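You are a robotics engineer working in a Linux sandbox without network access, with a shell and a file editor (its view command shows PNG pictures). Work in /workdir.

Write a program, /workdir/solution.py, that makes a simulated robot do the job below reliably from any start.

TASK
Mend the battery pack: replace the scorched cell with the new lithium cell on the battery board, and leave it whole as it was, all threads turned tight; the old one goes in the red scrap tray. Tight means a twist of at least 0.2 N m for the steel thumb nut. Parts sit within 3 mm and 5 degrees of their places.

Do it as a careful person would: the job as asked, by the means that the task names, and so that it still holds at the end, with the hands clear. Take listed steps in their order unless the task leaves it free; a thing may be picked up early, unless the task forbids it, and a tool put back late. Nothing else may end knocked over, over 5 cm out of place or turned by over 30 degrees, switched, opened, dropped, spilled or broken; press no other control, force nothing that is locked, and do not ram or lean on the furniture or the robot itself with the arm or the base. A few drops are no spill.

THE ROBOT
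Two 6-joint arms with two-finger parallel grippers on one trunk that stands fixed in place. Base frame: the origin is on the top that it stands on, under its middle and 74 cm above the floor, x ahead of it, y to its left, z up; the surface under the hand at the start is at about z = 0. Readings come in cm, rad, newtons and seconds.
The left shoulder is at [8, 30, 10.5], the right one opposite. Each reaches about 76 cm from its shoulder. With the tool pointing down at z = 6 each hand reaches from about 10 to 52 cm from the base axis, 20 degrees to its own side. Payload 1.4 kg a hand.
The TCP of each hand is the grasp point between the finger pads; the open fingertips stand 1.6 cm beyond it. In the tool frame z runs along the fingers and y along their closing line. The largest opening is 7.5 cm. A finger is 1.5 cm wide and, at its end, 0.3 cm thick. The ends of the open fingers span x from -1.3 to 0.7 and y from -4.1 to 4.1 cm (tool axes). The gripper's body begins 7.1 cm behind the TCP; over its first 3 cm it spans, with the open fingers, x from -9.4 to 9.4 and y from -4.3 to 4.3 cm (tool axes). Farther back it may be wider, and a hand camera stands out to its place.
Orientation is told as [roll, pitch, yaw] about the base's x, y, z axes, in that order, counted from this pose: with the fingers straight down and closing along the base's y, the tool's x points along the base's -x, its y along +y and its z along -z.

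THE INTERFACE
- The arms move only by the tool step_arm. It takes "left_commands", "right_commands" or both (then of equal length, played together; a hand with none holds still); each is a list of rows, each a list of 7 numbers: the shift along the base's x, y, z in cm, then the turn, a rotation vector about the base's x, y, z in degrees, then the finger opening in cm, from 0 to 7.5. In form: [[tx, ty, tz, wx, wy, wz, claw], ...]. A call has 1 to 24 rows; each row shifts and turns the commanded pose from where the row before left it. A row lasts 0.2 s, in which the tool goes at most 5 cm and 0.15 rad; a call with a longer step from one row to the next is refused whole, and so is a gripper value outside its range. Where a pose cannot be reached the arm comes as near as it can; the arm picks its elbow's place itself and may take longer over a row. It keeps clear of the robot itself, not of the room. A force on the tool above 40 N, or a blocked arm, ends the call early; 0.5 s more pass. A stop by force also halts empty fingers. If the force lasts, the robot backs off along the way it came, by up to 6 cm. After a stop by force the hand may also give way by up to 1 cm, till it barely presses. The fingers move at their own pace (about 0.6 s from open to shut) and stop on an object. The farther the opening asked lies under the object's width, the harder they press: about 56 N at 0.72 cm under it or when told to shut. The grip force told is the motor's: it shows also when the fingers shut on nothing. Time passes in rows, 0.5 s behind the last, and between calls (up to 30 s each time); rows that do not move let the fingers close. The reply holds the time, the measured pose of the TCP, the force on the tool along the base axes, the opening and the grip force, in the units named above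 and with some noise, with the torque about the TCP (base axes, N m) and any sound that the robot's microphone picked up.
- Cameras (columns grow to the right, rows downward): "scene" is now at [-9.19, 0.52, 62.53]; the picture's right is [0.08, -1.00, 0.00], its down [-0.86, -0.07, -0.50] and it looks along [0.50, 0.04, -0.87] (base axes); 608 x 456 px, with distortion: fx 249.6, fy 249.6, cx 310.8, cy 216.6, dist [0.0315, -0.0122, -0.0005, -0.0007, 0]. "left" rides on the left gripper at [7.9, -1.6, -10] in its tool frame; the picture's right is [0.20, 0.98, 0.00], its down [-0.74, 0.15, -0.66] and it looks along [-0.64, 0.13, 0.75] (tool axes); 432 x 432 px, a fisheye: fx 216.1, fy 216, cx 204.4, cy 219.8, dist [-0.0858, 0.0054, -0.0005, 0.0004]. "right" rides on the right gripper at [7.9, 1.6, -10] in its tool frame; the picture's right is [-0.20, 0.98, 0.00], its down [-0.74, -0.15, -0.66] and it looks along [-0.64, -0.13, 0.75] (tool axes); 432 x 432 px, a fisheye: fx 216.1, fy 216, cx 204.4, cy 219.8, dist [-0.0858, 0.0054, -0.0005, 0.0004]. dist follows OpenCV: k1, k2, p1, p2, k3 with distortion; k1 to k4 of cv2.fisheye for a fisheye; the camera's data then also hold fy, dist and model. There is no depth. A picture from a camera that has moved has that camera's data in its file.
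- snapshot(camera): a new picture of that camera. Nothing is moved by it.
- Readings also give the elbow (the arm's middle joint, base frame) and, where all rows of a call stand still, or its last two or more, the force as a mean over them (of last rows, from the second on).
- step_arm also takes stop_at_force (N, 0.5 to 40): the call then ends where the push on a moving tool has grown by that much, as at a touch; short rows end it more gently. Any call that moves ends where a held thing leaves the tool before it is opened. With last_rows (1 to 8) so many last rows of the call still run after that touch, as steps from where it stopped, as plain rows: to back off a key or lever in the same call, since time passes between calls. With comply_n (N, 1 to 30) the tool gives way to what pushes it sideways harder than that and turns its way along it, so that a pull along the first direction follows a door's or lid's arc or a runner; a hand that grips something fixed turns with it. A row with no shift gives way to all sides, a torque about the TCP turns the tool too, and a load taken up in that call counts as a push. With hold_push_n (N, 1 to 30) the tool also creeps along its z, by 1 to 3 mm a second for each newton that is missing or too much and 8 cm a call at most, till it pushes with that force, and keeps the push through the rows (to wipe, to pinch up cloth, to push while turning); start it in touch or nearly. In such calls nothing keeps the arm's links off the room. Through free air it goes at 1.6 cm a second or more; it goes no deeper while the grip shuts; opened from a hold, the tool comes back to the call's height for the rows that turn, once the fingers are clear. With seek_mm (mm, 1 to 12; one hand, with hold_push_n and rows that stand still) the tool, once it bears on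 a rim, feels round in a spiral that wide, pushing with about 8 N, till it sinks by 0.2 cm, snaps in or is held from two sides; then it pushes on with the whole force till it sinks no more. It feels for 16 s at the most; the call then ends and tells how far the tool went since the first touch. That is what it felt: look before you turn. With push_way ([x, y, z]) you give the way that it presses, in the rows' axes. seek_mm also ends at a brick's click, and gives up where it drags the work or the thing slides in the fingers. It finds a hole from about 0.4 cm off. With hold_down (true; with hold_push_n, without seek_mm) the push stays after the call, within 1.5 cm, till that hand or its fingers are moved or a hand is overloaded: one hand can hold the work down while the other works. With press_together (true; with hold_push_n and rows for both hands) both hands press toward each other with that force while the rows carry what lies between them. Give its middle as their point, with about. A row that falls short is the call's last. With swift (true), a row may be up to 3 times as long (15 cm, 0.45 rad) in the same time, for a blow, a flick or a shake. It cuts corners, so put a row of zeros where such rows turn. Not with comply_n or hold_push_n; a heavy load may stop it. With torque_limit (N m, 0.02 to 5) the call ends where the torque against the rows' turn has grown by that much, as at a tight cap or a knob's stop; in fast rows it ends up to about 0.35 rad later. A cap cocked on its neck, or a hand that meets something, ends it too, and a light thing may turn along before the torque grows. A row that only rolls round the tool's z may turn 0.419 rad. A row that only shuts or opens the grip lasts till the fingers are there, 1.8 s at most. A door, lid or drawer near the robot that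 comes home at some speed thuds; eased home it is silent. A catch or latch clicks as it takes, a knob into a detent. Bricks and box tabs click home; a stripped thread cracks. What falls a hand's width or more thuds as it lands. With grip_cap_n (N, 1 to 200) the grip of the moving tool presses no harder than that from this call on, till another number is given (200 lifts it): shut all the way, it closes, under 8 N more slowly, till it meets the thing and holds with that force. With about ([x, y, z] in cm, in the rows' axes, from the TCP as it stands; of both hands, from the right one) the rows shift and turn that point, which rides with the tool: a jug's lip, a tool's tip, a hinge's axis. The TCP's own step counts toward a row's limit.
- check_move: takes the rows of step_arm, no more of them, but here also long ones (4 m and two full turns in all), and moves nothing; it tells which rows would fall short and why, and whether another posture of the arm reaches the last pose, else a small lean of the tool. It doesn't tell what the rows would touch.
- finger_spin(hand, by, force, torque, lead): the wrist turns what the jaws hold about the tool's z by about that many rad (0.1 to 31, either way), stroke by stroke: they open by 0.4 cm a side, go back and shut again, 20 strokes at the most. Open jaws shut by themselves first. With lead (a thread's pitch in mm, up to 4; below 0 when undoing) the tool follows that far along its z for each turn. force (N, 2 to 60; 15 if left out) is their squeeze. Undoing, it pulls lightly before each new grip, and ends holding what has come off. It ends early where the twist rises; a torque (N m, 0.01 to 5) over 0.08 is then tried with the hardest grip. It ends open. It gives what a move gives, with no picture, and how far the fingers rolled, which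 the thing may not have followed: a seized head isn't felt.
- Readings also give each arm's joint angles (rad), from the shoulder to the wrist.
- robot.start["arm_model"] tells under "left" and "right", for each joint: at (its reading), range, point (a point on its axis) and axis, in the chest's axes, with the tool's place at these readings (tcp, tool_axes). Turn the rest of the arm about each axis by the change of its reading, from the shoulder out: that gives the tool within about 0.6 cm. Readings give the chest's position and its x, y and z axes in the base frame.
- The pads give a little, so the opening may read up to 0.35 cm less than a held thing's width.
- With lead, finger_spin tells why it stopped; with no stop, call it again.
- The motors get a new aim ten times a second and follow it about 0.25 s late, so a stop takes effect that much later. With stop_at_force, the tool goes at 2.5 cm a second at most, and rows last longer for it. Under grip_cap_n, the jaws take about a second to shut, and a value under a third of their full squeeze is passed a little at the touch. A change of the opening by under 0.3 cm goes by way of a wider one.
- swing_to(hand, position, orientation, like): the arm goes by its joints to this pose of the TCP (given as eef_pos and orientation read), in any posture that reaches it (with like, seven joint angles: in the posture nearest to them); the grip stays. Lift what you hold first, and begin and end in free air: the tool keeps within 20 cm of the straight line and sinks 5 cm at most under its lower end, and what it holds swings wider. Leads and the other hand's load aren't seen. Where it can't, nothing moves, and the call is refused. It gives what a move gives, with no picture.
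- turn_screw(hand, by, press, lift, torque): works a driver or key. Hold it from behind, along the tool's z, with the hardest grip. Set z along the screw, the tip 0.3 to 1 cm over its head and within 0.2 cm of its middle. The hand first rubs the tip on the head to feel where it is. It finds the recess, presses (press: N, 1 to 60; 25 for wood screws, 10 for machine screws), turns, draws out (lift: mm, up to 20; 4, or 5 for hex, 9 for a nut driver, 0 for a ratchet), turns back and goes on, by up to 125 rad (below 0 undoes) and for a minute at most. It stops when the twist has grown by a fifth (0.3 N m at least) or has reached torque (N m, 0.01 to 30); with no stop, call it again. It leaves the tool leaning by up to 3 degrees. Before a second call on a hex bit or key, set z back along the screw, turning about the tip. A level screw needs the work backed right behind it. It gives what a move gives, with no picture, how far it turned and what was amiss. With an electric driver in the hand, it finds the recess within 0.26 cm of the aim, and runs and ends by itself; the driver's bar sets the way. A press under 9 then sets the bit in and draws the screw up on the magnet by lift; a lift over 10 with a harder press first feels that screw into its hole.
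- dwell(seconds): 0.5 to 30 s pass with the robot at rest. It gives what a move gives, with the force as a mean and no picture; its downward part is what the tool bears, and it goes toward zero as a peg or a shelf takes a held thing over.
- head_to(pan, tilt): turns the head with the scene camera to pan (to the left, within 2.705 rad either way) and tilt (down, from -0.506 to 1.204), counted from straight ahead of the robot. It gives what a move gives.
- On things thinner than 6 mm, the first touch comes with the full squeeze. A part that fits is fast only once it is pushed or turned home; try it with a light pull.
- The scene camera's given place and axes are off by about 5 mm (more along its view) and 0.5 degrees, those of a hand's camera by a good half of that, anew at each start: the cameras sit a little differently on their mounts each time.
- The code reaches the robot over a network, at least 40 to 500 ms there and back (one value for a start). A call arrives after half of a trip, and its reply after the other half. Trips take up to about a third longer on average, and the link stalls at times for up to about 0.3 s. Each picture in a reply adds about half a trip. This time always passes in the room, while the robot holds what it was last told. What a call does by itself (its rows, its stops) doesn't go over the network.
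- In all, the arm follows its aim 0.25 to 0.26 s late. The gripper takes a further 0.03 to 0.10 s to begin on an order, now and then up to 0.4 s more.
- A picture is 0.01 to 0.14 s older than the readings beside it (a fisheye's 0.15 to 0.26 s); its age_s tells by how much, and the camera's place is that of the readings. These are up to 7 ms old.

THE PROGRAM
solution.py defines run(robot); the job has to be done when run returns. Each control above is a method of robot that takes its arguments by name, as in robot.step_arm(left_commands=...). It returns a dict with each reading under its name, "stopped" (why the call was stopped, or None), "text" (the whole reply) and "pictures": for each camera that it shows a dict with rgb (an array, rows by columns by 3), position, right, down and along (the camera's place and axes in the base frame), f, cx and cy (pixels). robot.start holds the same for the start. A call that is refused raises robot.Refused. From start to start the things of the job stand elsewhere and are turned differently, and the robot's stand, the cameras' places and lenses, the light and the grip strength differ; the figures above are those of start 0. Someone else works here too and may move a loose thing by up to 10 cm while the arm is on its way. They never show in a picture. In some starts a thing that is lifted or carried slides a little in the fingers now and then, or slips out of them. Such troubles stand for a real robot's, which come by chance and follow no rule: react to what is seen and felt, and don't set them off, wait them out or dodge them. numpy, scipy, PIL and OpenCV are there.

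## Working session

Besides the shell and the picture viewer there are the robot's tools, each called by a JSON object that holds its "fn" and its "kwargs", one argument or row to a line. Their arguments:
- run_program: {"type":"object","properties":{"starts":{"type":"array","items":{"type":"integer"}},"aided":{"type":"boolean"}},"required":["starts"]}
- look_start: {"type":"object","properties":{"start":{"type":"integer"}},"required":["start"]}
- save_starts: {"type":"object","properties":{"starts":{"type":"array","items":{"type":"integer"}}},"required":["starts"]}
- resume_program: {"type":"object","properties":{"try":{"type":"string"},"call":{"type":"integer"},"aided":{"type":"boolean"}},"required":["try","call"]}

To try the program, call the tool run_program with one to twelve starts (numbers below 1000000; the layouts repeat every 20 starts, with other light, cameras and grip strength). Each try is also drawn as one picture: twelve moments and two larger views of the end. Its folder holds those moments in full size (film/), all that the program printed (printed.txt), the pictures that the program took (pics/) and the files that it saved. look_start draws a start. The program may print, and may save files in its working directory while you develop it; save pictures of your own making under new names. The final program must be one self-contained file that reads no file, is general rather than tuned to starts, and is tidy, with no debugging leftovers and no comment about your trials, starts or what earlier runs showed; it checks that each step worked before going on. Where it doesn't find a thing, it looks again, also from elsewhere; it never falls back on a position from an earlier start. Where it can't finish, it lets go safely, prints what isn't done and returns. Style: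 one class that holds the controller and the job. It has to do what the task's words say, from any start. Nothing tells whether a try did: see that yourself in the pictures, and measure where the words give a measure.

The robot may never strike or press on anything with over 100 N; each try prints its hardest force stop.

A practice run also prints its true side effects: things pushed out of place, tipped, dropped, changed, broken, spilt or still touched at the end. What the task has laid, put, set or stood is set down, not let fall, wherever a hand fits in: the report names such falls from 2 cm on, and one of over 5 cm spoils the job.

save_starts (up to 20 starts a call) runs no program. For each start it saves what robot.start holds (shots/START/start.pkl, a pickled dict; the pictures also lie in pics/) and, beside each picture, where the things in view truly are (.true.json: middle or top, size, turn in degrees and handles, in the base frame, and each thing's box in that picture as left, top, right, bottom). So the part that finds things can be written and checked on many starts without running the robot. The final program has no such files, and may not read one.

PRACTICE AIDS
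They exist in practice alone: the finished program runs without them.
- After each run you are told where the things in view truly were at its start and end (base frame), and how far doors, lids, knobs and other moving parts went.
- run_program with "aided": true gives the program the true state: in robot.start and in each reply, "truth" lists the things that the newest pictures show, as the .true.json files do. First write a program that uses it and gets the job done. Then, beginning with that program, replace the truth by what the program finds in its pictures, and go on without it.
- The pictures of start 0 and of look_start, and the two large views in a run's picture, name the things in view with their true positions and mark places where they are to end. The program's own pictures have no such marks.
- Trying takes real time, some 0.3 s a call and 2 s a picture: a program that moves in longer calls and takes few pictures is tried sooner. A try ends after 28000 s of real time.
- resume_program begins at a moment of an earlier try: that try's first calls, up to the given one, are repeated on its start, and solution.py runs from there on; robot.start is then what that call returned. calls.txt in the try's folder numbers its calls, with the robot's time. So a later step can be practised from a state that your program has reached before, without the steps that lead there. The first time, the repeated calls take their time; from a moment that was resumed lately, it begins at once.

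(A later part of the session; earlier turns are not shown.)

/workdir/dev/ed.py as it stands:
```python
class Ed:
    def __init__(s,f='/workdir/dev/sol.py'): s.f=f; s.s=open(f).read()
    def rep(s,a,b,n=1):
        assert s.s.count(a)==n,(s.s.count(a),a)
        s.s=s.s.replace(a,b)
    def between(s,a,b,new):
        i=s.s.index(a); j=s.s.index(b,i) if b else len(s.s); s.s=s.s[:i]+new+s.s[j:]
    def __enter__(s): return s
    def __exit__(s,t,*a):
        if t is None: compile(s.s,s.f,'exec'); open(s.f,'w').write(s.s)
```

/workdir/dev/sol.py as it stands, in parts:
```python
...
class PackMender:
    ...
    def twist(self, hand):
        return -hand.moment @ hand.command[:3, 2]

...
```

```bash
cd /workdir; awk '/STEP screw_on_rightnut/{c++} c==2' runs/034_start129/log.txt | grep -v "^ look" | cut -c1-200 | sed -n 1,75p
```

```text
STEP screw_on_rightnut # 397 t 734.2
   find 120 spot right nut True [(53, 1.31), (47, 0.74), (46, 0.55), (31, 0.31), (33, 0.28), (39, 0.44)] [ -4.87 -22.33   1.7 ] tilt [-0.  0.] yaw -0.1 
   find 124 examine right nut True [(48, 1.34), (49, 1.24), (49, 1.35), (49, 1.24), (37, 1.06), (46, 0.99)] [ -4.84 -22.33   1.7 ] tilt [ 0. -0.] yaw -0.0 
SOUGHT right nut [ -4.84 -22.33   1.7 ] tilt [ 0. -0.] yaw -0.0  in 11
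PICK right nut right lean 0.16 side 0.00 yaw 0 claw 5.0 [ -4.84 -22.33   1.7 ] tilt [ 0. -0.] yaw -0.0
   find 126 still_there right nut True [(48, 1.38), (48, 1.38), (43, 1.19)] [ -4.86 -22.35   1.7 ] tilt [0. 0.] yaw -0.0 
   find 128 still_there right nut True [(47, 1.08), (48, 1.09), (40, 0.93)] [ -4.88 -22.31   1.7 ] tilt [-0.  0.] yaw 0.0 
   trim [-0.19 -0.15  0.01] -> [ 0.07  0.06 -0.01  0.  ] in 2
   hold 131 right nut True [(21, 0.55), (27, 0.75), (27, 0.71)] d [0. 0. 0.] [0. 0. 0.] [ -5.26 -22.32   4.93] tilt [0.6 1.9] yaw 0.4 
   hold 133 right nut True [(30, 0.79), (34, 0.89), (17, 0.42)] d [0. 0. 0.] [0. 0. 0.] [-0.44 -6.57 13.37] tilt [2.1 1.2] yaw 147.8 
   hold 135 right nut True [(27, 0.71), (33, 0.87), (17, 0.42)] d [0. 0. 0.] [0. 0. 0.] [-0.33 -6.44 11.73] tilt [2.1 1.2] yaw 147.9 
   hold 137 right nut True [(27, 0.73), (30, 0.79), (14, 0.36)] d [0. 0. 0.] [0. 0. 0.] [-0.15 -6.39 11.59] tilt [1.1 0.4] yaw 147.9 
   trim [ 0.14 -0.06 -0.05] -> [ 0.    0.05 -0.02  0.  ] in 3
   press 4 -0.06 F [-1.4 -0.8  3.8] # 431
   stroke True turns 5.46 F [-0.7  2.3  3.1] M [-0.02  0.15  0.03] w 2.54 # 433
   press -6 0.23 F [ 0.8  0.5 -5.8] # 435
   trim [-0.   -0.02  0.06] -> [-0.   -0.02  0.06  0.  ] in 0
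   SHUT True 2 2.63 [-0.8 -0.8  0.1]
   stroke True turns 4.93 F [-1.7  0.2  0.8] M [-0.17  0.11  0.05] w 2.63 # 448
   trim [0.37 0.39 0.01] -> [-0.07 -0.   -0.04  0.  ] in 2
   SHUT True 2 2.59 [0.1 0.3 0.1]
   stroke True turns 4.39 F [-2.7 -0.6  1.2] M [-0.13  0.    0.02] w 2.59 # 459
   trim [-0.1  -0.18 -0.1 ] -> [-0.02  0.02 -0.08  0.  ] in 1
   stroke True turns 3.86 F [-2.4  0.3 -0.1] M [-0.15  0.1   0.05] w 2.62 # 470
   trim [ 0.11  0.24 -0.17] -> [-0.05  0.01  0.16  0.  ] in 3
   SHUT True 2 2.58 [-1.7 -2.1  0.5]
   stroke True turns 3.32 F [-1.8 -1.2  1.4] M [-0.16  0.16  0.07] w 2.57 # 482
   trim [-0.07 -0.08  0.01] -> [ 0.01  0.07 -0.09  0.  ] in 4
   SHUT True 2 2.61 [-2.1 -0.8  0. ]
   stroke True turns 2.79 F [-2.5  0.2 -0.3] M [-0.29  0.2   0.  ] w 2.64 # 495
   trim [ 0.11  0.18 -0.16] -> [-0.19 -0.    0.15  0.  ] in 4
   stroke True turns 2.25 F [-0.7  0.   0.4] M [-0.12  0.08  0.05] w 2.57 # 507
   trim [-0.07 -0.07 -0.08] -> [ 0.02 -0.06 -0.18  0.  ] in 3
   stroke True turns 1.72 F [-1.7 -1.3 -0.3] M [-0.22  0.08  0.02] w 2.58 # 518
   trim [ 0.13 -0.16 -0.26] -> [-0.04 -0.04  0.18  0.  ] in 4
   stroke True turns 1.18 F [-2.2 -1.8 -1.1] M [-0.01  0.1   0.09] w 2.58 # 530
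   trim [-0.05  0.11  0.03] -> [-0.06  0.03  0.07  0.  ] in 3
   stroke True turns 0.65 F [-1.6 -0.4  0.6] M [-0.25  0.11  0.03] w 2.57 # 541
   trim [0.   0.05 0.19] -> [0.   0.05 0.19 0.  ] in 0
   SHUT True 2 2.6 [-0.9 -1.7 -0.2]
   stroke True turns 0.11 F [-2.  -0.6  7.4] M [-0.07  0.07  0.12] w 2.62 # 550
   trim [-0.02 -0.04  0.16] -> [-0.02 -0.04  0.16  0.  ] in 0
   SHUT True 2 2.54 [-1.3 -2.3  0. ]
   stroke True turns -0.42 F [-3.9 -0.4  8.8] M [-0.06 -0.15  0.03] w 2.54 # 559
   trim [ 0.1  -0.1   0.25] -> [-0.08 -0.05  0.2   0.  ] in 1
   stroke True turns -0.96 F [-5.   2.1  8. ] M [-0.18 -0.02  0.07] w 1.97 # 568
   trim [-0.1   0.01  0.2 ] -> [-0.03 -0.08  0.09  0.  ] in 4
   stroke True turns -1.49 F [-5.4  2.9  7.7] M [-0.08 -0.09  0.19] w 2.07 # 580
   #581 step_arm {} | stopped in row 1 (right hand): the held thing left the tool; the commanded pose is now the measured one |  | w 0.07 g 0.3 F [-0.5, -0.3, 0.3] M [0.0, -0.04, 0.05] t 1102.2
   trim [-0.1   0.11  0.19] -> [ 0.01 -0.    0.18  0.  ] in 3
   press 9 -0.17 F [-0.3  1.3 13. ] # 590
   stroke True turns -1.49 F [-0.9  1.  14.9] M [ 0.   -0.21  0.4 ] w 2.56 # 591
   stroke True turns -1.49 F [-2.3  0.3  3. ] M [-0.01 -0.18  0.36] w 2.57 # 592
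TIGHT True turns -1.49 -1.49
STATE screw_on_rightnut at call 594
STEP screw_on_leftnut # 594 t 1121.4
PICK left nut left lean 0.16 side 0.00 yaw -30 claw 5.0 [ 7.19 12.09  1.7 ] tilt [-0.  0.] yaw -30.2
   find 155 still_there left nut True [(48, 0.81), (47, 0.81), (42, 0.63)] [ 7.21 12.14  1.7 ] tilt [-0.  0.] yaw -30.2 
   find 157 still_there left nut True [(39, 0.87), (40, 0.87), (26, 0.5)] [ 7.18 12.15  1.7 ] tilt [-0.  0.] yaw -30.2 
   trim [ 0.02  0.06 -0.12] -> [ 0.02  0.06 -0.12  0.  ] in 0
   #605 step_arm {} | stopped in row 8 (left hand): the held thing left the tool; the commanded pose is now the measured one |  | w 0.0 g 7.7 F [-0.6, 1.2, -0.2] M [-0.02, 0.01, 0.01] t 1137.5
TROUBLE screw_on_leftnut RuntimeError('the left nut slipped out of the fingers') # 606 t 1138.8
STATE t3 at call 606
STEP screw_on_leftnut # 611 t 1146.0
   find 161 spot left nut True [(48, 1.07), (29, 0.32), (38, 0.45), (49, 0.88), (33, 0.33), (39, 0.51)] [ 7.18 12.23  1.7 ] tilt [0. 0.] yaw 0.1 
   find 165 examine left nut True [(45, 1.12), (46, 1.28), (41, 0.89), (39, 1.03), (45, 1.11), (45, 1.28)] [ 7.11 12.32  1.7 ] tilt [-0.  0.] yaw 0.0 
SOUGHT left nut [ 7.11 12.32  1.7 ] tilt [-0.  0.] yaw 0.0  in 11
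PICK left nut left lean 0.16 side 0.00 yaw -30 claw 5.0 [ 7.11 12.32  1.7 ] tilt [-0.  0.] yaw 0.0
   find 167 still_there left nut True [(45, 0.84), (46, 0.83), (40, 0.64)] [ 7.13 12.33  1.7 ] tilt [ 0. -0.] yaw 0.4 
   find 169 still_there left nut True [(37, 0.84), (38, 0.84), (24, 0.5)] [ 7.1  12.32  1.7 ] tilt [-0. -0.] yaw 0.4 
   trim [ 0.14  0.02 -0.11] -> [ 0.09 -0.01 -0.16  0.  ] in 1
   hold 172 left nut False [(22, 0.58), (31, 0.82), (30, 0.79)] d [ 0.05  0.   -0.  ] [-0.   3.6  0. ] [ 6.84 12.35  4.51] tilt [ 4.  -2.4] yaw -29.7 
   hold 174 left nut True [(31, 0.82), (30, 0.79), (6, 0.15)] d [0. 0. 0.] [0. 0. 0.] [-1.92  7.08 13.05] tilt [0.5 0.3] yaw 49.9 
   hold 176 left nut True [(27, 0.71), (26, 0.72), (27, 0.75)] d [0. 0. 0.] [0. 0. 0.] [-1.88  6.99 11.62] tilt [-0.   0.1] yaw 49.5 
   trim [-0.03  0.03 -0.07] -> [-0.03  0.03 -0.07  0.  ] in 0
```

```bash
cd /workdir; awk '/STEP screw_on_rightnut/{c++} c==2' runs/034_start129/log.txt | sed -n '/turns 1.18/,/TIGHT/p' | cut -c1-250; ls runs/034_start129 | head -3; cat m.sh
```

```text
   stroke True turns 1.18 F [-2.2 -1.8 -1.1] M [-0.01  0.1   0.09] w 2.58 # 530
 look 148 r 356 0.83 230/299  d 0.03 off [ 0.04  0.01 -0.03] [0.  0.1 0. ] pack [-0.88  0.22] 8.3 TCP [ 0.57 -6.85 11.75] tilt [ 8.3 -4.3] yaw 147.3 w 4.4 # 535 t 991.2
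   trim [-0.05  0.11  0.03] -> [-0.06  0.03  0.07  0.  ] in 3
   stroke True turns 0.65 F [-1.6 -0.4  0.6] M [-0.25  0.11  0.03] w 2.57 # 541
 look 149 r 352 0.82 232/299  d 0.03 off [-0.01  0.01  0.01] [-0.1 -0.1 -0.1] pack [-0.88  0.21] 8.4 TCP [ 0.5  -6.8  11.61] tilt [ 7.9 -4.8] yaw 147.4 w 4.39 # 546 t 1012.8
   trim [0.   0.05 0.19] -> [0.   0.05 0.19 0.  ] in 0
   SHUT True 2 2.6 [-0.9 -1.7 -0.2]
   stroke True turns 0.11 F [-2.  -0.6  7.4] M [-0.07  0.07  0.12] w 2.62 # 550
 look 150 r 355 0.83 231/299  d 0.03 off [-0.01 -0.04  0.02] [-0.  -0.1  0.1] pack [-0.88  0.21] 8.4 TCP [ 0.52 -6.73 11.64] tilt [ 7.8 -4.9] yaw 147.6 w 4.42 # 555 t 1036.5
   trim [-0.02 -0.04  0.16] -> [-0.02 -0.04  0.16  0.  ] in 0
   SHUT True 2 2.54 [-1.3 -2.3  0. ]
   stroke True turns -0.42 F [-3.9 -0.4  8.8] M [-0.06 -0.15  0.03] w 2.54 # 559
 look 151 r 354 0.83 234/301  d 0.03 off [ 0.    0.01 -0.03] [ 0. -0. -0.] pack [-0.88  0.21] 8.4 TCP [ 0.41 -6.66 11.54] tilt [ 7.7 -4.8] yaw 147.7 w 4.39 # 564 t 1059.0
   trim [ 0.1  -0.1   0.25] -> [-0.08 -0.05  0.2   0.  ] in 1
   stroke True turns -0.96 F [-5.   2.1  8. ] M [-0.18 -0.02  0.07] w 1.97 # 568
 look 152 r 357 0.84 233/296  d 0.03 off [-0.01  0.    0.04] [-0.1 -0.1  0. ] pack [-0.88  0.22] 8.4 TCP [ 0.61 -6.76 11.61] tilt [ 7.9 -4.8] yaw 147.4 w 4.41 # 573 t 1083.9
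   trim [-0.1   0.01  0.2 ] -> [-0.03 -0.08  0.09  0.  ] in 4
   stroke True turns -1.49 F [-5.4  2.9  7.7] M [-0.08 -0.09  0.19] w 2.07 # 580
   #581 step_arm {} | stopped in row 1 (right hand): the held thing left the tool; the commanded pose is now the measured one |  | w 0.07 g 0.3 F [-0.5, -0.3, 0.3] M [0.0, -0.04, 0.05] t 1102.2
 look 153 r 355 0.82 232/296  d 0.02 off [ 0.07 -0.04  0.02] [-0.1 -0.3 -0.1] pack [-0.93  0.18] 8.6 TCP [-0.01 -7.06 11.61] tilt [-4.  -7.7] yaw 66.4 w 4.42 # 585 t 1109.3
   trim [-0.1   0.11  0.19] -> [ 0.01 -0.    0.18  0.  ] in 3
   press 9 -0.17 F [-0.3  1.3 13. ] # 590
   stroke True turns -1.49 F [-0.9  1.  14.9] M [ 0.   -0.21  0.4 ] w 2.56 # 591
   stroke True turns -1.49 F [-2.3  0.3  3. ] M [-0.01 -0.18  0.36] w 2.57 # 592
TIGHT True turns -1.49 -1.49
calls.txt
d001_scene.jpg
d002_find.jpg
#!/bin/bash
# m.sh run cols scale k1 k2 ... -> v/m.png
python3 - "$@" <<'P'
import sys,glob,cv2,numpy as np
run,cols,sc=sys.argv[1],int(sys.argv[2]),float(sys.argv[3])
ims=[]
for k in sys.argv[4:]:
    f=glob.glob('/workdir/runs/%s/d%03d_*.jpg'%(run,int(k)))[0]; im=cv2.imread(f)
    if im.shape[1]>900: im=im[120:620,350:850]
    im=cv2.resize(im,(int(864*sc),)*2,interpolation=cv2.INTER_AREA); cv2.putText(im,f.split('/')[-1][:-4],(3,14),0,0.5,(0,255,255),1); ims.append(im)
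while len(ims)%cols: ims.append(np.zeros_like(ims[0]))
cv2.imwrite('/workdir/v/m.png',np.vstack([np.hstack(ims[i:i+cols]) for i in range(0,len(ims),cols)]))
P
```

```bash
cd /workdir/dev; cat > e36.py <<'P'
from ed import Ed
with Ed() as e:
    e.rep("""            snug = not runs or self.twist(hand) > .16
""","""            snug = not runs or self.twist(hand) > .16 or nut.turns < -.3    # a light grip may skid on a snug nut
""")
    e.rep("""            except (RuntimeError, ValueError, self.robot.Refused) as error:
""","""            except Exception as error:
""")
P
python3 e36.py && awk 'length>120' sol.py; diff sol_034.py sol.py; cp sol.py sol_035.py; cp sol.py ../solution.py; cd ..; python3 -c "import solution"; grep -n "open(\|pickle\|truth\|print(\|imwrite" solution.py; grep -n "#" solution.py | cut -c1-170 | sed 's/  */ /g' | grep -v -- "-----"
```

```text
1727c1727
<             snug = not runs or self.twist(hand) > .16
---
>             snug = not runs or self.twist(hand) > .16 or nut.turns < -.3    # a light grip may skid on a snug nut
1849c1849
<             except (RuntimeError, ValueError, self.robot.Refused) as error:
---
>             except Exception as error:
1870:                print(f'Not done: {what} ({trouble}).')
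1873:            print(f'Not done: {what}.')
1876:            print(f'Not done: take the hands away ({trouble}).')
16:# Lengths are in cm. The board frame has its origin on the desk under the middle of the pack,
17:# x away from the robot and y along the row of cells. A pose is a 4 x 4 matrix.
26:LEAFLET = [((x, -26, 0), (44, 28, z)) for x, z in ((23, 3), (24.5, 8), (27, 15), (30.5, 27))] # it leans back
33:STRIPS = [((-.41, a, .5), (.41, b, .56)) for a, b in ((-5.65, -2.98), (-1.81, 1.81), (2.98, 5.65))] # on the bar
34:NUB, BAND = .15, 1.85 # a cell's plus button, and where its red band begins
35:DISC, HUB = .9, .85 # the thickness of a nut's knurled disc, and the radius of the hub beneath it
37:MEETING = (27, 0, 25) # where the hands pass a thing, in the base frame
38:CLEAR = 12.5 # what moves across the board stays above this height
40:# Outline of one finger in the tool frame, with y counted from its pad.
48:PLAY = np.array([.006, .016, .016, .012, .010, .010]) # joint lag from friction, rad
49:LEVER = np.array([33., 30., 33., 19., 17., 8.]) # tool travel for a joint's rad
50:STIFFNESS = np.array([80., 80., 80., 10., 10., 10.]) # N m for a joint's rad
51:STRETCHED = .7 # with the elbow bent less, a fast move makes the arm swing
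52:SPIN_LEAN = np.radians(9.3) # at this lean the wrist stands over the fingertips
54:WIDE, NARROW = 2.4, 1.3 # how much wider than a thing the fingers open
55:PASSING = 3. # a cell lifted this far can pass between its neighbours
57:ACROSS = np.array([-np.pi / 2, np.pi / 2]) # yaws at which the fingers close across the row of cells
59:TWIST = .38 # N m at the wrist for a tight nut, friction included
60:HOLD_DOWN = 9 # N that keep the pack from turning along with a nut
62:# Colour classes; a negative one stands for all other colours.
65:# Kinds of things: half sizes, the colour class inside their edges and the step of a search for them; the leans and
66:# the depth of the fingers on them, and how far they may turn in the grip. One that is round about z has rims (radius,
67:# z), a waist where it is gripped when it has toppled, and tilts at which it can be set down. A cell's z points to plus.
80:SPARE_LEANS = (-.1, -.3, .45, .65, -.55) # for things that lie close to others
81:RIGHTING_LEANS = (-.6, .72) # the gripper's body comes near the floor at these
177:# An outline is an array with one row for each point: place, tangent, outward way, colour class.
259: if kind is TRAY: # it narrows toward its foot
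277: if kind is NUT and lies(kind, rest): # its faces mirror the mat; the top of its rim shines
283: side = np.sign(apply(inv(rest), eye)[2]) # copper strips show on its top, and none beneath
877: if thing.kind is NUT: # not on the other nut, nor on the holes of the loose bar, which look like one
990: spread = [.5, .5, .2 * (thing.kind is BAR), 0, 0, .15] # the bar is long enough to tell its own height
1109: guesses = [(score - .15 * (T[:3, 2] @ thing.T[:3, 2] < 0), T) for score, T in guesses] # a flip is unlikely
1146: girth = .03 * thing.kind.round # a round thing looks a little thinner than it is
1245: least = .5 if T[2, 3] > BAR_TOP else .15 # the fingertips must not catch the bar beneath a nut
1515: if plan is None and (pushes > 1 or thing.kind is CELL): # the fingertips may have to wedge in
1727: snug = not runs or self.twist(hand) > .16 or nut.turns < -.3 # a light grip may skid on a snug nut
```

```bash
cd /workdir; grep -il "crack" runs/03[34]*/log.txt runs/03[34]*/calls.txt; grep -ho "sound.*\|heard.*\|thud[a-z ]*\|click[a-z ]*" runs/03[34]*/log.txt | cut -c1-60 | sort | uniq -c | sort -rn | head; grep -h -B2 "^TIGHT True" runs/034*/log.txt | grep stroke | awk 'NR%2==1' | sed 's/.*M \[/[/; s/ w.*//' | tr '\n' ' '
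```

```text
      1 heard: thud, thud | w 0.0 g 5.1 F [1.3, 1.9, 1.6] M [0.0, 0.
      1 heard: thud | w 0.08 g 0.1 F [0.0, -0.5, -0.2] M [-0.01, 0.0
[0.13 0.   0.46] [-0.03 -0.01  0.47] [ 0.17 -0.01  0.42] [0.15 0.07 0.39] [0.13 0.02 0.41] [ 0.28 -0.15  0.42] [ 0.11 -0.08  0.39] [-0.04 -0.16  0.43] [ 0.05 -0.15  0.39] [ 0.07 -0.1   0.61] [ 0.   -0.21  0.4 ] [-0.03  0.12  0.43] [0.06 0.01 0.4 ] [ 0.07 -0.14  0.42] [ 0.01 -0.11  0.44] [ 0.04 -0.1   0.71] [-0.01 -0.09  0.38] [-0.02 -0.07  0.4 ] [ 0.09 -0.05  0.41] [ 0.02 -0.13  0.62] [ 0.03 -0.05  0.41] [-0.04  0.02  0.39] [0.28 0.09 0.45] [ 0.3  -0.22  0.48] 
```

{"fn": "run_program", "kwargs": {
  "starts": [136,137,138,139,140,141,142,143,1004,2009,3015,4011]
}}

```text
start 136: the program ran to its end; ended at 1628 s after 890 calls; force stops 0; side effects: none; picture: runs/035_start136/film.png
truly, at the start (base frame, cm): lithium cell middle [27.0, -9.4, 5.5], turned -90.0 degrees; lithium cell middle [27.0, -11.8, 5.5], turned -90.0 degrees; lithium cell middle [26.7, -27.9, 4.3], turned 100.0 degrees; lithium cell middle [27.0, -16.6, 5.5], turned -90.0 degrees; contact bar middle [27.0, -13.0, 9.2], turned -90.0 degrees; steel thumb nut middle [27.0, -6.2, 10.4], turned -90.0 degrees; steel thumb nut middle [27.0, -19.8, 10.4], turned -90.0 degrees; scorched cell middle [27.0, -14.2, 5.5], turned -90.0 degrees; scrap top [28.0, 11.0, 1.4], turned -90.0 degrees; battery board middle [30.0, -13.0, 1.3], turned -90.0 degrees; cell holder middle [27.0, -13.0, 5.8], turned -90.0 degrees; red scrap tray middle [28.0, 11.0, 2.4], turned -90.0 degrees; battery leaflet middle [60.5, -8.9, 13.3], turned -93.0 degrees; blue t-shirt middle [31.7, 60.7, 3.2], its own corners (two of the hem, then the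 upper outer ends) [[29.5, 58.1, 0.1], [30.4, 64.4, 0.1], [29.4, 69.7, 0.1], [35.6, 57.2, 0.1]], the middle of its top edge [32.8, 62.7, 5.8], 18% lying open
truly, at the end (base frame, cm): lithium cell middle [26.7, -9.2, 5.5], turned -92.0 degrees; lithium cell middle [26.6, -11.6, 5.5], turned -92.0 degrees; lithium cell middle [26.5, -14.0, 5.5], turned -172.0 degrees; lithium cell middle [26.5, -16.4, 5.5], turned -92.0 degrees; contact bar middle [26.6, -12.8, 9.2], turned -92.0 degrees; steel thumb nut middle [26.8, -6.0, 10.4], turned 4.0 degrees; steel thumb nut middle [26.4, -19.6, 10.4], turned -28.0 degrees; scorched cell middle [27.6, 11.0, 4.7], turned -136.0 degrees; scrap top [28.1, 10.4, 1.4], turned -90.0 degrees; battery board middle [30.0, -13.0, 1.3], turned -90.0 degrees; cell holder middle [26.6, -12.8, 5.8], turned -92.0 degrees; red scrap tray middle [28.1, 10.4, 2.4], turned -90.0 degrees; battery leaflet middle [60.5, -8.9, 13.3], turned -93.0 degrees; blue t-shirt middle [31.7, 60.7, 3.2], its own corners (two of the hem, then the upper outer ends) [[29.5, 58.1, 0.1], [30.4, 64.4, 0.1], [29.4, 69.7, 0.1], [35.6, 57.2, 0.1]], the middle of its top edge [32.8, 62.7, 5.8], 18% lying open

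start 137: the program ran to its end; ended at 1244 s after 732 calls; force stops 0; side effects: none; picture: runs/035_start137/film.png
truly, at the start (base frame, cm): lithium cell middle [32.0, -4.4, 5.5], turned -90.0 degrees; lithium cell middle [32.0, -6.8, 5.5], turned -90.0 degrees; lithium cell middle [21.3, -9.7, 4.3], turned -17.0 degrees; lithium cell middle [32.0, -11.6, 5.5], turned -90.0 degrees; contact bar middle [32.0, -8.0, 9.2], turned -90.0 degrees; steel thumb nut middle [32.0, -1.2, 10.4], turned -90.0 degrees; steel thumb nut middle [32.0, -14.8, 10.4], turned -90.0 degrees; scorched cell middle [32.0, -9.2, 5.5], turned -90.0 degrees; scrap top [33.0, 16.0, 1.4], turned -90.0 degrees; red scrap tray middle [33.0, 16.0, 2.4], turned -90.0 degrees; battery board middle [35.0, -8.0, 1.3], turned -90.0 degrees; cell holder middle [32.0, -8.0, 5.8], turned -90.0 degrees; battery leaflet middle [65.6, -6.3, 13.3], turned -92.0 degrees; blue t-shirt middle [36.7, 65.7, 3.2], its own corners (two of the hem, then the upper outer ends) [[34.5, 63.1, 0.1], [35.4, 69.4, 0.1], [34.4, 74.7, 0.1], [40.6, 62.2, 0.1]], the middle of its top edge [37.8, 67.7, 5.8], 18% lying open
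truly, at the end (base frame, cm): lithium cell middle [31.6, -4.6, 5.5], turned -91.0 degrees; lithium cell middle [31.6, -7.0, 5.5], turned -91.0 degrees; lithium cell middle [31.6, -9.3, 5.5], turned 26.0 degrees; lithium cell middle [31.5, -11.7, 5.5], turned -91.0 degrees; contact bar middle [31.6, -8.1, 9.2], turned -90.0 degrees; steel thumb nut middle [31.7, -1.4, 10.4], turned -7.0 degrees; steel thumb nut middle [31.5, -15.0, 10.4], turned -46.0 degrees; scorched cell middle [32.9, 15.8, 4.7], turned -29.0 degrees; scrap top [33.0, 16.0, 1.4], turned -90.0 degrees; red scrap tray middle [33.0, 16.0, 2.4], turned -90.0 degrees; battery board middle [35.0, -8.0, 1.3], turned -90.0 degrees; cell holder middle [31.6, -8.2, 5.8], turned -91.0 degrees; battery leaflet middle [65.6, -6.3, 13.3], turned -92.0 degrees; blue t-shirt middle [36.7, 65.7, 3.2], its own corners (two of the hem, then the upper outer ends) [[34.5, 63.1, 0.1], [35.4, 69.4, 0.1], [34.4, 74.7, 0.1], [40.6, 62.2, 0.1]], the middle of its top edge [37.8, 67.7, 5.8], 18% lying open

start 138: the program ran to its end; ended at 1262 s after 724 calls; force stops 0; side effects: none; picture: runs/035_start138/film.png
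truly, at the start (base frame, cm): lithium cell middle [27.0, 5.6, 5.5], turned -90.0 degrees; lithium cell middle [27.0, 3.2, 5.5], turned -90.0 degrees; lithium cell middle [21.7, -23.0, 4.3], turned -104.0 degrees; lithium cell middle [27.0, -1.6, 5.5], turned -90.0 degrees; contact bar middle [27.0, 2.0, 9.2], turned -90.0 degrees; steel thumb nut middle [27.0, 8.8, 10.4], turned -90.0 degrees; steel thumb nut middle [27.0, -4.8, 10.4], turned -90.0 degrees; scorched cell middle [27.0, 0.8, 5.5], turned -90.0 degrees; scrap top [29.2, 18.4, 1.4], turned 2.0 degrees; red scrap tray middle [29.2, 18.4, 2.4], turned 2.0 degrees; battery board middle [30.0, 2.0, 1.3], turned -90.0 degrees; cell holder middle [27.0, 2.0, 5.8], turned -90.0 degrees; battery leaflet middle [61.1, 4.8, 13.3], turned -92.0 degrees
truly, at the end (base frame, cm): lithium cell middle [26.3, 6.2, 5.5], turned -86.0 degrees; lithium cell middle [26.5, 3.8, 5.5], turned -86.0 degrees; lithium cell middle [26.6, 1.4, 5.5], turned -21.0 degrees; lithium cell middle [26.8, -1.0, 5.5], turned -86.0 degrees; contact bar middle [26.6, 2.7, 9.2], turned -86.0 degrees; steel thumb nut middle [26.0, 9.4, 10.4], turned -45.0 degrees; steel thumb nut middle [27.0, -4.2, 10.4], turned -128.0 degrees; scorched cell middle [29.0, 18.6, 4.7], turned -45.0 degrees; scrap top [29.2, 18.4, 1.4], turned 2.0 degrees; red scrap tray middle [29.2, 18.4, 2.4], turned 2.0 degrees; cell holder middle [26.5, 2.6, 5.8], turned -86.0 degrees; battery leaflet middle [61.1, 4.8, 13.3], turned -92.0 degrees; battery board middle [30.0, 2.0, 1.3], turned -90.0 degrees

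start 139: the program ran to its end; ended at 1356 s after 734 calls; force stops 0; side effects: none; picture: runs/035_start139/film.png
truly, at the start (base frame, cm): lithium cell middle [27.0, -4.4, 5.5], turned -90.0 degrees; lithium cell middle [27.0, -6.8, 5.5], turned -90.0 degrees; lithium cell middle [35.3, -30.2, 4.3], turned -168.0 degrees; lithium cell middle [27.0, -11.6, 5.5], turned -90.0 degrees; contact bar middle [27.0, -8.0, 9.2], turned -90.0 degrees; steel thumb nut middle [27.0, -1.2, 10.4], turned -90.0 degrees; steel thumb nut middle [27.0, -14.8, 10.4], turned -90.0 degrees; scorched cell middle [27.0, -9.2, 5.5], turned -90.0 degrees; scrap top [28.0, 16.0, 1.4], turned -90.0 degrees; red scrap tray middle [28.0, 16.0, 2.4], turned -90.0 degrees; battery board middle [30.0, -8.0, 1.3], turned -90.0 degrees; cell holder middle [27.0, -8.0, 5.8], turned -90.0 degrees; battery leaflet middle [60.0, -5.9, 13.3], turned -87.0 degrees; blue t-shirt middle [31.7, 65.7, 3.2], its own corners (two of the hem, then the upper outer ends) [[29.5, 63.1, 0.1], [30.4, 69.4, 0.1], [29.4, 74.7, 0.1], [35.6, 62.2, 0.1]], the middle of its top edge [32.8, 67.7, 5.8], 18% lying open
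truly, at the end (base frame, cm): lithium cell middle [26.7, -4.1, 5.5], turned -89.0 degrees; lithium cell middle [26.7, -6.5, 5.5], turned -89.0 degrees; lithium cell middle [26.8, -8.9, 5.5], turned -77.0 degrees; lithium cell middle [26.9, -11.2, 5.5], turned -89.0 degrees; contact bar middle [26.8, -7.6, 9.2], turned -89.0 degrees; steel thumb nut middle [26.6, -0.9, 10.4], turned -60.0 degrees; steel thumb nut middle [26.9, -14.5, 10.4], turned 20.0 degrees; scorched cell middle [28.0, 15.6, 4.7], turned -30.0 degrees; scrap top [28.0, 16.0, 1.4], turned -90.0 degrees; red scrap tray middle [28.0, 16.0, 2.4], turned -90.0 degrees; battery board middle [30.0, -8.0, 1.3], turned -90.0 degrees; cell holder middle [26.8, -7.7, 5.8], turned -89.0 degrees; battery leaflet middle [60.0, -5.9, 13.3], turned -87.0 degrees; blue t-shirt middle [31.7, 65.7, 3.2], its own corners (two of the hem, then the upper outer ends) [[29.5, 63.1, 0.1], [30.4, 69.4, 0.1], [29.4, 74.7, 0.1], [35.6, 62.2, 0.1]], the middle of its top edge [32.8, 67.7, 5.8], 18% lying open

start 140: the program ran to its end; ended at 1201 s after 709 calls; force stops 0; side effects: none; picture: runs/035_start140/film.png
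truly, at the start (base frame, cm): lithium cell middle [32.0, 5.6, 5.5], turned -90.0 degrees; lithium cell middle [32.0, 3.2, 5.5], turned -90.0 degrees; lithium cell middle [36.6, -10.3, 4.3], turned -96.0 degrees; lithium cell middle [32.0, -1.6, 5.5], turned -90.0 degrees; contact bar middle [32.0, 2.0, 9.2], turned -90.0 degrees; steel thumb nut middle [32.0, 8.8, 10.4], turned -90.0 degrees; steel thumb nut middle [32.0, -4.8, 10.4], turned -90.0 degrees; scorched cell middle [32.0, 0.8, 5.5], turned -90.0 degrees; scrap top [33.0, 26.0, 1.4], turned -90.0 degrees; red scrap tray middle [33.0, 26.0, 2.4], turned -90.0 degrees; cell holder middle [32.0, 2.0, 5.8], turned -90.0 degrees; battery board middle [35.0, 2.0, 1.3], turned -90.0 degrees; battery leaflet middle [65.9, -2.0, 13.3], turned -92.0 degrees
truly, at the end (base frame, cm): lithium cell middle [30.7, 5.6, 5.5], turned -88.0 degrees; lithium cell middle [30.8, 3.3, 5.5], turned -88.0 degrees; lithium cell middle [30.9, 0.9, 5.5], turned -38.0 degrees; lithium cell middle [31.0, -1.5, 5.5], turned -88.0 degrees; contact bar middle [30.9, 2.1, 9.2], turned -88.0 degrees; steel thumb nut middle [30.6, 8.8, 10.4], turned 6.0 degrees; steel thumb nut middle [31.1, -4.7, 10.4], turned 2.0 degrees; scorched cell middle [33.1, 25.8, 4.7], turned 1.0 degrees; scrap top [33.0, 26.0, 1.4], turned -90.0 degrees; red scrap tray middle [33.0, 26.0, 2.4], turned -90.0 degrees; cell holder middle [30.8, 2.1, 5.8], turned -88.0 degrees; battery board middle [35.0, 2.0, 1.3], turned -90.0 degrees; battery leaflet middle [65.9, -2.0, 13.3], turned -92.0 degrees

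start 141: the program ran to its end; ended at 1150 s after 679 calls; force stops 0; side effects: none; picture: runs/035_start141/film.png
truly, at the start (base frame, cm): lithium cell middle [27.0, 0.6, 5.5], turned -90.0 degrees; lithium cell middle [27.0, -1.8, 5.5], turned -90.0 degrees; lithium cell middle [36.7, -17.0, 4.3], turned 28.0 degrees; lithium cell middle [27.0, -6.6, 5.5], turned -90.0 degrees; contact bar middle [27.0, -3.0, 9.2], turned -90.0 degrees; steel thumb nut middle [27.0, 3.8, 10.4], turned -90.0 degrees; steel thumb nut middle [27.0, -9.8, 10.4], turned -90.0 degrees; scorched cell middle [27.0, -4.2, 5.5], turned -90.0 degrees; scrap top [28.0, 21.0, 1.4], turned -90.0 degrees; red scrap tray middle [28.0, 21.0, 2.4], turned -90.0 degrees; battery board middle [30.0, -3.0, 1.3], turned -90.0 degrees; cell holder middle [27.0, -3.0, 5.8], turned -90.0 degrees; battery leaflet middle [60.0, -2.9, 13.3], turned -92.0 degrees; blue t-shirt middle [31.7, 70.7, 3.2], its own corners (two of the hem, then the upper outer ends) [[29.5, 68.1, 0.1], [30.4, 74.4, 0.1], [29.4, 79.7, 0.1], [35.6, 67.2, 0.1]], the middle of its top edge [32.8, 72.7, 5.8], 18% lying open
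truly, at the end (base frame, cm): lithium cell middle [26.6, 1.1, 5.5], turned -86.0 degrees; lithium cell middle [26.8, -1.3, 5.5], turned -86.0 degrees; lithium cell middle [26.9, -3.7, 5.5], turned 97.0 degrees; lithium cell middle [27.1, -6.1, 5.5], turned -86.0 degrees; contact bar middle [26.9, -2.4, 9.2], turned -87.0 degrees; steel thumb nut middle [26.4, 4.3, 10.4], turned -6.0 degrees; steel thumb nut middle [27.2, -9.3, 10.4], turned -145.0 degrees; scorched cell middle [27.5, 21.0, 4.7], turned -30.0 degrees; scrap top [28.0, 21.0, 1.4], turned -90.0 degrees; red scrap tray middle [28.0, 21.0, 2.4], turned -90.0 degrees; battery board middle [30.0, -3.0, 1.3], turned -90.0 degrees; cell holder middle [26.8, -2.5, 5.8], turned -87.0 degrees; battery leaflet middle [60.0, -2.9, 13.3], turned -92.0 degrees; blue t-shirt middle [31.7, 70.7, 3.2], its own corners (two of the hem, then the upper outer ends) [[29.5, 68.1, 0.1], [30.4, 74.4, 0.1], [29.4, 79.7, 0.1], [35.6, 67.2, 0.1]], the middle of its top edge [32.8, 72.7, 5.8], 18% lying open

start 142: the program ran to its end; ended at 1197 s after 682 calls; force stops 0; side effects: none; picture: runs/035_start142/film.png
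truly, at the start (base frame, cm): lithium cell middle [32.0, 5.6, 5.5], turned -90.0 degrees; lithium cell middle [32.0, 3.2, 5.5], turned -90.0 degrees; lithium cell middle [35.1, -22.0, 4.3], turned -44.0 degrees; lithium cell middle [32.0, -1.6, 5.5], turned -90.0 degrees; contact bar middle [32.0, 2.0, 9.2], turned -90.0 degrees; steel thumb nut middle [32.0, 8.8, 10.4], turned -90.0 degrees; steel thumb nut middle [32.0, -4.8, 10.4], turned -90.0 degrees; scorched cell middle [32.0, 0.8, 5.5], turned -90.0 degrees; scrap top [33.0, 26.0, 1.4], turned -90.0 degrees; red scrap tray middle [33.0, 26.0, 2.4], turned -90.0 degrees; cell holder middle [32.0, 2.0, 5.8], turned -90.0 degrees; battery board middle [35.0, 2.0, 1.3], turned -90.0 degrees; battery leaflet middle [65.6, -2.2, 13.3], turned -87.0 degrees
truly, at the end (base frame, cm): lithium cell middle [31.4, 6.0, 5.5], turned -90.0 degrees; lithium cell middle [31.4, 3.6, 5.5], turned -90.0 degrees; lithium cell middle [31.4, 1.2, 5.5], turned 23.0 degrees; lithium cell middle [31.4, -1.2, 5.5], turned -89.0 degrees; contact bar middle [31.4, 2.3, 9.2], turned -90.0 degrees; steel thumb nut middle [31.3, 9.2, 10.4], turned -62.0 degrees; steel thumb nut middle [31.5, -4.4, 10.4], turned -62.0 degrees; scorched cell middle [33.4, 25.9, 4.7], turned 0.0 degrees; scrap top [33.0, 26.0, 1.4], turned -90.0 degrees; red scrap tray middle [33.0, 26.0, 2.4], turned -90.0 degrees; cell holder middle [31.4, 2.4, 5.8], turned -89.0 degrees; battery board middle [35.0, 2.0, 1.3], turned -90.0 degrees; battery leaflet middle [65.6, -2.2, 13.3], turned -87.0 degrees

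start 143: the program ran to its end; ended at 1416 s after 671 calls; force stops 0; side effects: none; picture: runs/035_start143/film.png
truly, at the start (base frame, cm): lithium cell middle [27.0, -9.4, 5.5], turned -90.0 degrees; lithium cell middle [27.0, -11.8, 5.5], turned -90.0 degrees; lithium cell middle [19.6, -19.2, 4.3], turned 44.0 degrees; lithium cell middle [27.0, -16.6, 5.5], turned -90.0 degrees; contact bar middle [27.0, -13.0, 9.2], turned -90.0 degrees; steel thumb nut middle [27.0, -6.2, 10.4], turned -90.0 degrees; steel thumb nut middle [27.0, -19.8, 10.4], turned -90.0 degrees; scorched cell middle [27.0, -14.2, 5.5], turned -90.0 degrees; scrap top [28.0, 11.0, 1.4], turned -90.0 degrees; battery board middle [30.0, -13.0, 1.3], turned -90.0 degrees; cell holder middle [27.0, -13.0, 5.8], turned -90.0 degrees; red scrap tray middle [28.0, 11.0, 2.4], turned -90.0 degrees; battery leaflet middle [60.0, -14.9, 13.3], turned -89.0 degrees; blue t-shirt middle [31.7, 60.7, 3.2], its own corners (two of the hem, then the upper outer ends) [[29.5, 58.1, 0.1], [30.4, 64.4, 0.1], [29.4, 69.7, 0.1], [35.6, 57.2, 0.1]], the middle of its top edge [32.8, 62.7, 5.8], 18% lying open
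truly, at the end (base frame, cm): lithium cell middle [26.5, -9.2, 5.5], turned -89.0 degrees; lithium cell middle [26.5, -11.6, 5.5], turned -89.0 degrees; lithium cell middle [26.6, -14.0, 5.5], turned 119.0 degrees; lithium cell middle [26.6, -16.3, 5.5], turned -90.0 degrees; contact bar middle [26.6, -12.7, 9.2], turned -90.0 degrees; steel thumb nut middle [26.5, -6.0, 10.4], turned 4.0 degrees; steel thumb nut middle [26.6, -19.6, 10.4], turned -68.0 degrees; scorched cell middle [27.8, 10.3, 4.7], turned -135.0 degrees; scrap top [28.0, 11.0, 1.4], turned -90.0 degrees; battery board middle [30.0, -13.0, 1.3], turned -90.0 degrees; cell holder middle [26.6, -12.8, 5.8], turned -89.0 degrees; battery leaflet middle [60.0, -14.9, 13.3], turned -89.0 degrees; red scrap tray middle [28.0, 11.0, 2.4], turned -90.0 degrees; blue t-shirt middle [31.7, 60.7, 3.2], its own corners (two of the hem, then the upper outer ends) [[29.5, 58.1, 0.1], [30.4, 64.4, 0.1], [29.4, 69.7, 0.1], [35.6, 57.2, 0.1]], the middle of its top edge [32.8, 62.7, 5.8], 18% lying open

start 1004: the program ran to its end; ended at 1440 s after 697 calls; force stops 0; side effects: none; picture: runs/035_start1004/film.png
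truly, at the start (base frame, cm): lithium cell middle [32.0, 5.6, 5.5], turned -90.0 degrees; lithium cell middle [32.0, 3.2, 5.5], turned -90.0 degrees; lithium cell middle [28.4, -23.0, 4.3], turned 14.0 degrees; lithium cell middle [32.0, -1.6, 5.5], turned -90.0 degrees; contact bar middle [32.0, 2.0, 9.2], turned -90.0 degrees; steel thumb nut middle [32.0, 8.8, 10.4], turned -90.0 degrees; steel thumb nut middle [32.0, -4.8, 10.4], turned -90.0 degrees; scorched cell middle [32.0, 0.8, 5.5], turned -90.0 degrees; scrap top [33.0, 26.0, 1.4], turned -90.0 degrees; red scrap tray middle [33.0, 26.0, 2.4], turned -90.0 degrees; cell holder middle [32.0, 2.0, 5.8], turned -90.0 degrees; battery board middle [35.0, 2.0, 1.3], turned -90.0 degrees; battery leaflet middle [66.0, 5.0, 13.3], turned -88.0 degrees
truly, at the end (base frame, cm): lithium cell middle [31.7, 5.7, 5.5], turned -92.0 degrees; lithium cell middle [31.6, 3.3, 5.5], turned -92.0 degrees; lithium cell middle [31.5, 0.9, 5.5], turned 84.0 degrees; lithium cell middle [31.4, -1.5, 5.5], turned -92.0 degrees; contact bar middle [31.6, 2.1, 9.2], turned -92.0 degrees; steel thumb nut middle [31.8, 8.9, 10.4], turned 5.0 degrees; steel thumb nut middle [31.3, -4.7, 10.4], turned -111.0 degrees; scorched cell middle [32.8, 25.7, 4.7], turned -15.0 degrees; scrap top [33.0, 26.0, 1.4], turned -90.0 degrees; red scrap tray middle [33.0, 26.0, 2.4], turned -90.0 degrees; cell holder middle [31.5, 2.1, 5.8], turned -92.0 degrees; battery board middle [35.0, 2.0, 1.3], turned -90.0 degrees; battery leaflet middle [66.0, 5.0, 13.3], turned -88.0 degrees

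start 2009: the program ran to its end; ended at 1396 s after 793 calls; force stops 0; side effects: none; picture: runs/035_start2009/film.png
truly, at the start (base frame, cm): lithium cell middle [27.0, 5.6, 5.5], turned -90.0 degrees; lithium cell middle [27.0, 3.2, 5.5], turned -90.0 degrees; lithium cell middle [17.1, -17.5, 4.3], turned -125.0 degrees; lithium cell middle [27.0, -1.6, 5.5], turned -90.0 degrees; contact bar middle [27.0, 2.0, 9.2], turned -90.0 degrees; steel thumb nut middle [27.0, 8.8, 10.4], turned -90.0 degrees; steel thumb nut middle [27.0, -4.8, 10.4], turned -90.0 degrees; scorched cell middle [27.0, 0.8, 5.5], turned -90.0 degrees; scrap top [28.0, 26.0, 1.4], turned -90.0 degrees; red scrap tray middle [28.0, 26.0, 2.4], turned -90.0 degrees; battery leaflet middle [60.1, 6.4, 13.3], turned -88.0 degrees; battery board middle [30.0, 2.0, 1.3], turned -90.0 degrees; cell holder middle [27.0, 2.0, 5.8], turned -90.0 degrees
truly, at the end (base frame, cm): lithium cell middle [27.2, 6.3, 5.5], turned -89.0 degrees; lithium cell middle [27.2, 3.9, 5.5], turned -90.0 degrees; lithium cell middle [27.3, 1.5, 5.5], turned -74.0 degrees; lithium cell middle [27.3, -0.9, 5.5], turned -89.0 degrees; contact bar middle [27.2, 2.7, 9.2], turned -89.0 degrees; steel thumb nut middle [27.1, 9.5, 10.4], turned -18.0 degrees; steel thumb nut middle [27.4, -4.1, 10.4], turned -46.0 degrees; scorched cell middle [27.4, 25.9, 4.7], turned -15.0 degrees; scrap top [28.0, 26.0, 1.4], turned -90.0 degrees; red scrap tray middle [28.0, 26.0, 2.4], turned -90.0 degrees; battery leaflet middle [60.1, 6.4, 13.3], turned -88.0 degrees; cell holder middle [27.2, 2.7, 5.8], turned -89.0 degrees; battery board middle [30.0, 2.0, 1.3], turned -90.0 degrees

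start 3015: the program ran to its end; ended at 1233 s after 707 calls; force stops 0; side effects: none; picture: runs/035_start3015/film.png
truly, at the start (base frame, cm): lithium cell middle [32.0, 5.6, 5.5], turned -90.0 degrees; lithium cell middle [32.0, 3.2, 5.5], turned -90.0 degrees; lithium cell middle [22.3, -21.7, 4.3], turned -46.0 degrees; lithium cell middle [32.0, -1.6, 5.5], turned -90.0 degrees; contact bar middle [32.0, 2.0, 9.2], turned -90.0 degrees; steel thumb nut middle [32.0, 8.8, 10.4], turned -90.0 degrees; steel thumb nut middle [32.0, -4.8, 10.4], turned -90.0 degrees; scorched cell middle [32.0, 0.8, 5.5], turned -90.0 degrees; scrap top [33.0, 26.0, 1.4], turned -90.0 degrees; red scrap tray middle [33.0, 26.0, 2.4], turned -90.0 degrees; cell holder middle [32.0, 2.0, 5.8], turned -90.0 degrees; battery board middle [35.0, 2.0, 1.3], turned -90.0 degrees; battery leaflet middle [65.2, 1.8, 13.3], turned -88.0 degrees
truly, at the end (base frame, cm): lithium cell middle [30.3, 5.5, 5.5], turned -85.0 degrees; lithium cell middle [30.6, 3.1, 5.5], turned -85.0 degrees; lithium cell middle [30.8, 0.7, 5.5], turned 40.0 degrees; lithium cell middle [31.0, -1.7, 5.5], turned -85.0 degrees; contact bar middle [30.7, 1.9, 9.2], turned -85.0 degrees; steel thumb nut middle [30.1, 8.7, 10.4], turned -5.0 degrees; steel thumb nut middle [31.3, -4.9, 10.4], turned -38.0 degrees; scorched cell middle [32.9, 25.6, 4.7], turned -14.0 degrees; scrap top [33.0, 26.0, 1.4], turned -90.0 degrees; red scrap tray middle [33.0, 26.0, 2.4], turned -90.0 degrees; battery board middle [35.0, 2.0, 1.3], turned -90.0 degrees; cell holder middle [30.7, 1.9, 5.8], turned -85.0 degrees; battery leaflet middle [65.2, 1.8, 13.3], turned -88.0 degrees

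start 4011: the program ran to its end; ended at 1308 s after 674 calls; force stops 0; side effects: none; picture: runs/035_start4011/film.png
truly, at the start (base frame, cm): lithium cell middle [27.0, -9.4, 5.5], turned -90.0 degrees; lithium cell middle [27.0, -11.8, 5.5], turned -90.0 degrees; lithium cell middle [22.9, -32.7, 4.3], turned 142.0 degrees; lithium cell middle [27.0, -16.6, 5.5], turned -90.0 degrees; contact bar middle [27.0, -13.0, 9.2], turned -90.0 degrees; steel thumb nut middle [27.0, -6.2, 10.4], turned -90.0 degrees; steel thumb nut middle [27.0, -19.8, 10.4], turned -90.0 degrees; scorched cell middle [27.0, -14.2, 5.5], turned -90.0 degrees; scrap top [29.5, 3.3, 1.4], turned -11.0 degrees; battery board middle [30.0, -13.0, 1.3], turned -90.0 degrees; cell holder middle [27.0, -13.0, 5.8], turned -90.0 degrees; battery leaflet middle [61.1, -14.8, 13.3], turned -89.0 degrees; red scrap tray middle [29.5, 3.3, 2.4], turned -11.0 degrees; blue t-shirt middle [31.7, 60.7, 3.2], its own corners (two of the hem, then the upper outer ends) [[29.5, 58.1, 0.1], [30.4, 64.4, 0.1], [29.4, 69.7, 0.1], [35.6, 57.2, 0.1]], the middle of its top edge [32.8, 62.7, 5.8], 18% lying open
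truly, at the end (base frame, cm): lithium cell middle [26.7, -9.1, 5.5], turned -90.0 degrees; lithium cell middle [26.7, -11.5, 5.5], turned -89.0 degrees; lithium cell middle [26.7, -13.9, 5.5], turned -96.0 degrees; lithium cell middle [26.7, -16.3, 5.5], turned -90.0 degrees; contact bar middle [26.7, -12.6, 9.2], turned -90.0 degrees; steel thumb nut middle [26.6, -5.9, 10.4], turned -78.0 degrees; steel thumb nut middle [26.8, -19.5, 10.4], turned -1.0 degrees; scorched cell middle [29.2, 2.9, 4.7], turned -150.0 degrees; scrap top [29.5, 3.3, 1.4], turned -11.0 degrees; battery board middle [30.0, -13.0, 1.3], turned -90.0 degrees; cell holder middle [26.7, -12.7, 5.8], turned -89.0 degrees; battery leaflet middle [61.1, -14.8, 13.3], turned -89.0 degrees; red scrap tray middle [29.5, 3.3, 2.4], turned -11.0 degrees; blue t-shirt middle [31.7, 60.7, 3.2], its own corners (two of the hem, then the upper outer ends) [[29.5, 58.1, 0.1], [30.4, 64.4, 0.1], [29.4, 69.7, 0.1], [35.6, 57.2, 0.1]], the middle of its top edge [32.8, 62.7, 5.8], 18% lying open
```

```bash
cd /workdir; for d in runs/035_start*; do echo "$d printed: $(wc -c < $d/printed.txt) left-tool: $(grep -c 'left the tool' $d/calls.txt) pics: $(ls $d/pics | wc -l)"; done; ls runs/035_start136; sed -n 300,306p runs/035_start136/calls.txt | cut -c1-300; cat runs/035_start*/printed.txt | head
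```

```text
runs/035_start1004 printed: 0 left-tool: 0 pics: 238
runs/035_start136 printed: 0 left-tool: 0 pics: 316
runs/035_start137 printed: 0 left-tool: 0 pics: 228
runs/035_start138 printed: 0 left-tool: 0 pics: 226
runs/035_start139 printed: 0 left-tool: 0 pics: 232
runs/035_start140 printed: 0 left-tool: 0 pics: 222
runs/035_start141 printed: 0 left-tool: 0 pics: 230
runs/035_start142 printed: 0 left-tool: 0 pics: 230
runs/035_start143 printed: 0 left-tool: 0 pics: 228
runs/035_start2009 printed: 0 left-tool: 0 pics: 302
runs/035_start3015 printed: 0 left-tool: 0 pics: 242
runs/035_start4011 printed: 0 left-tool: 0 pics: 226
calls.txt
film
film.png
pics
printed.txt
solution.py
300 575.6 s snapshot
301 576.2 s check_move
302 577.2 s step_arm
303 579.6 s step_arm
304 579.8 s snapshot
305 580.5 s check_move
306 581.4 s step_arm
```

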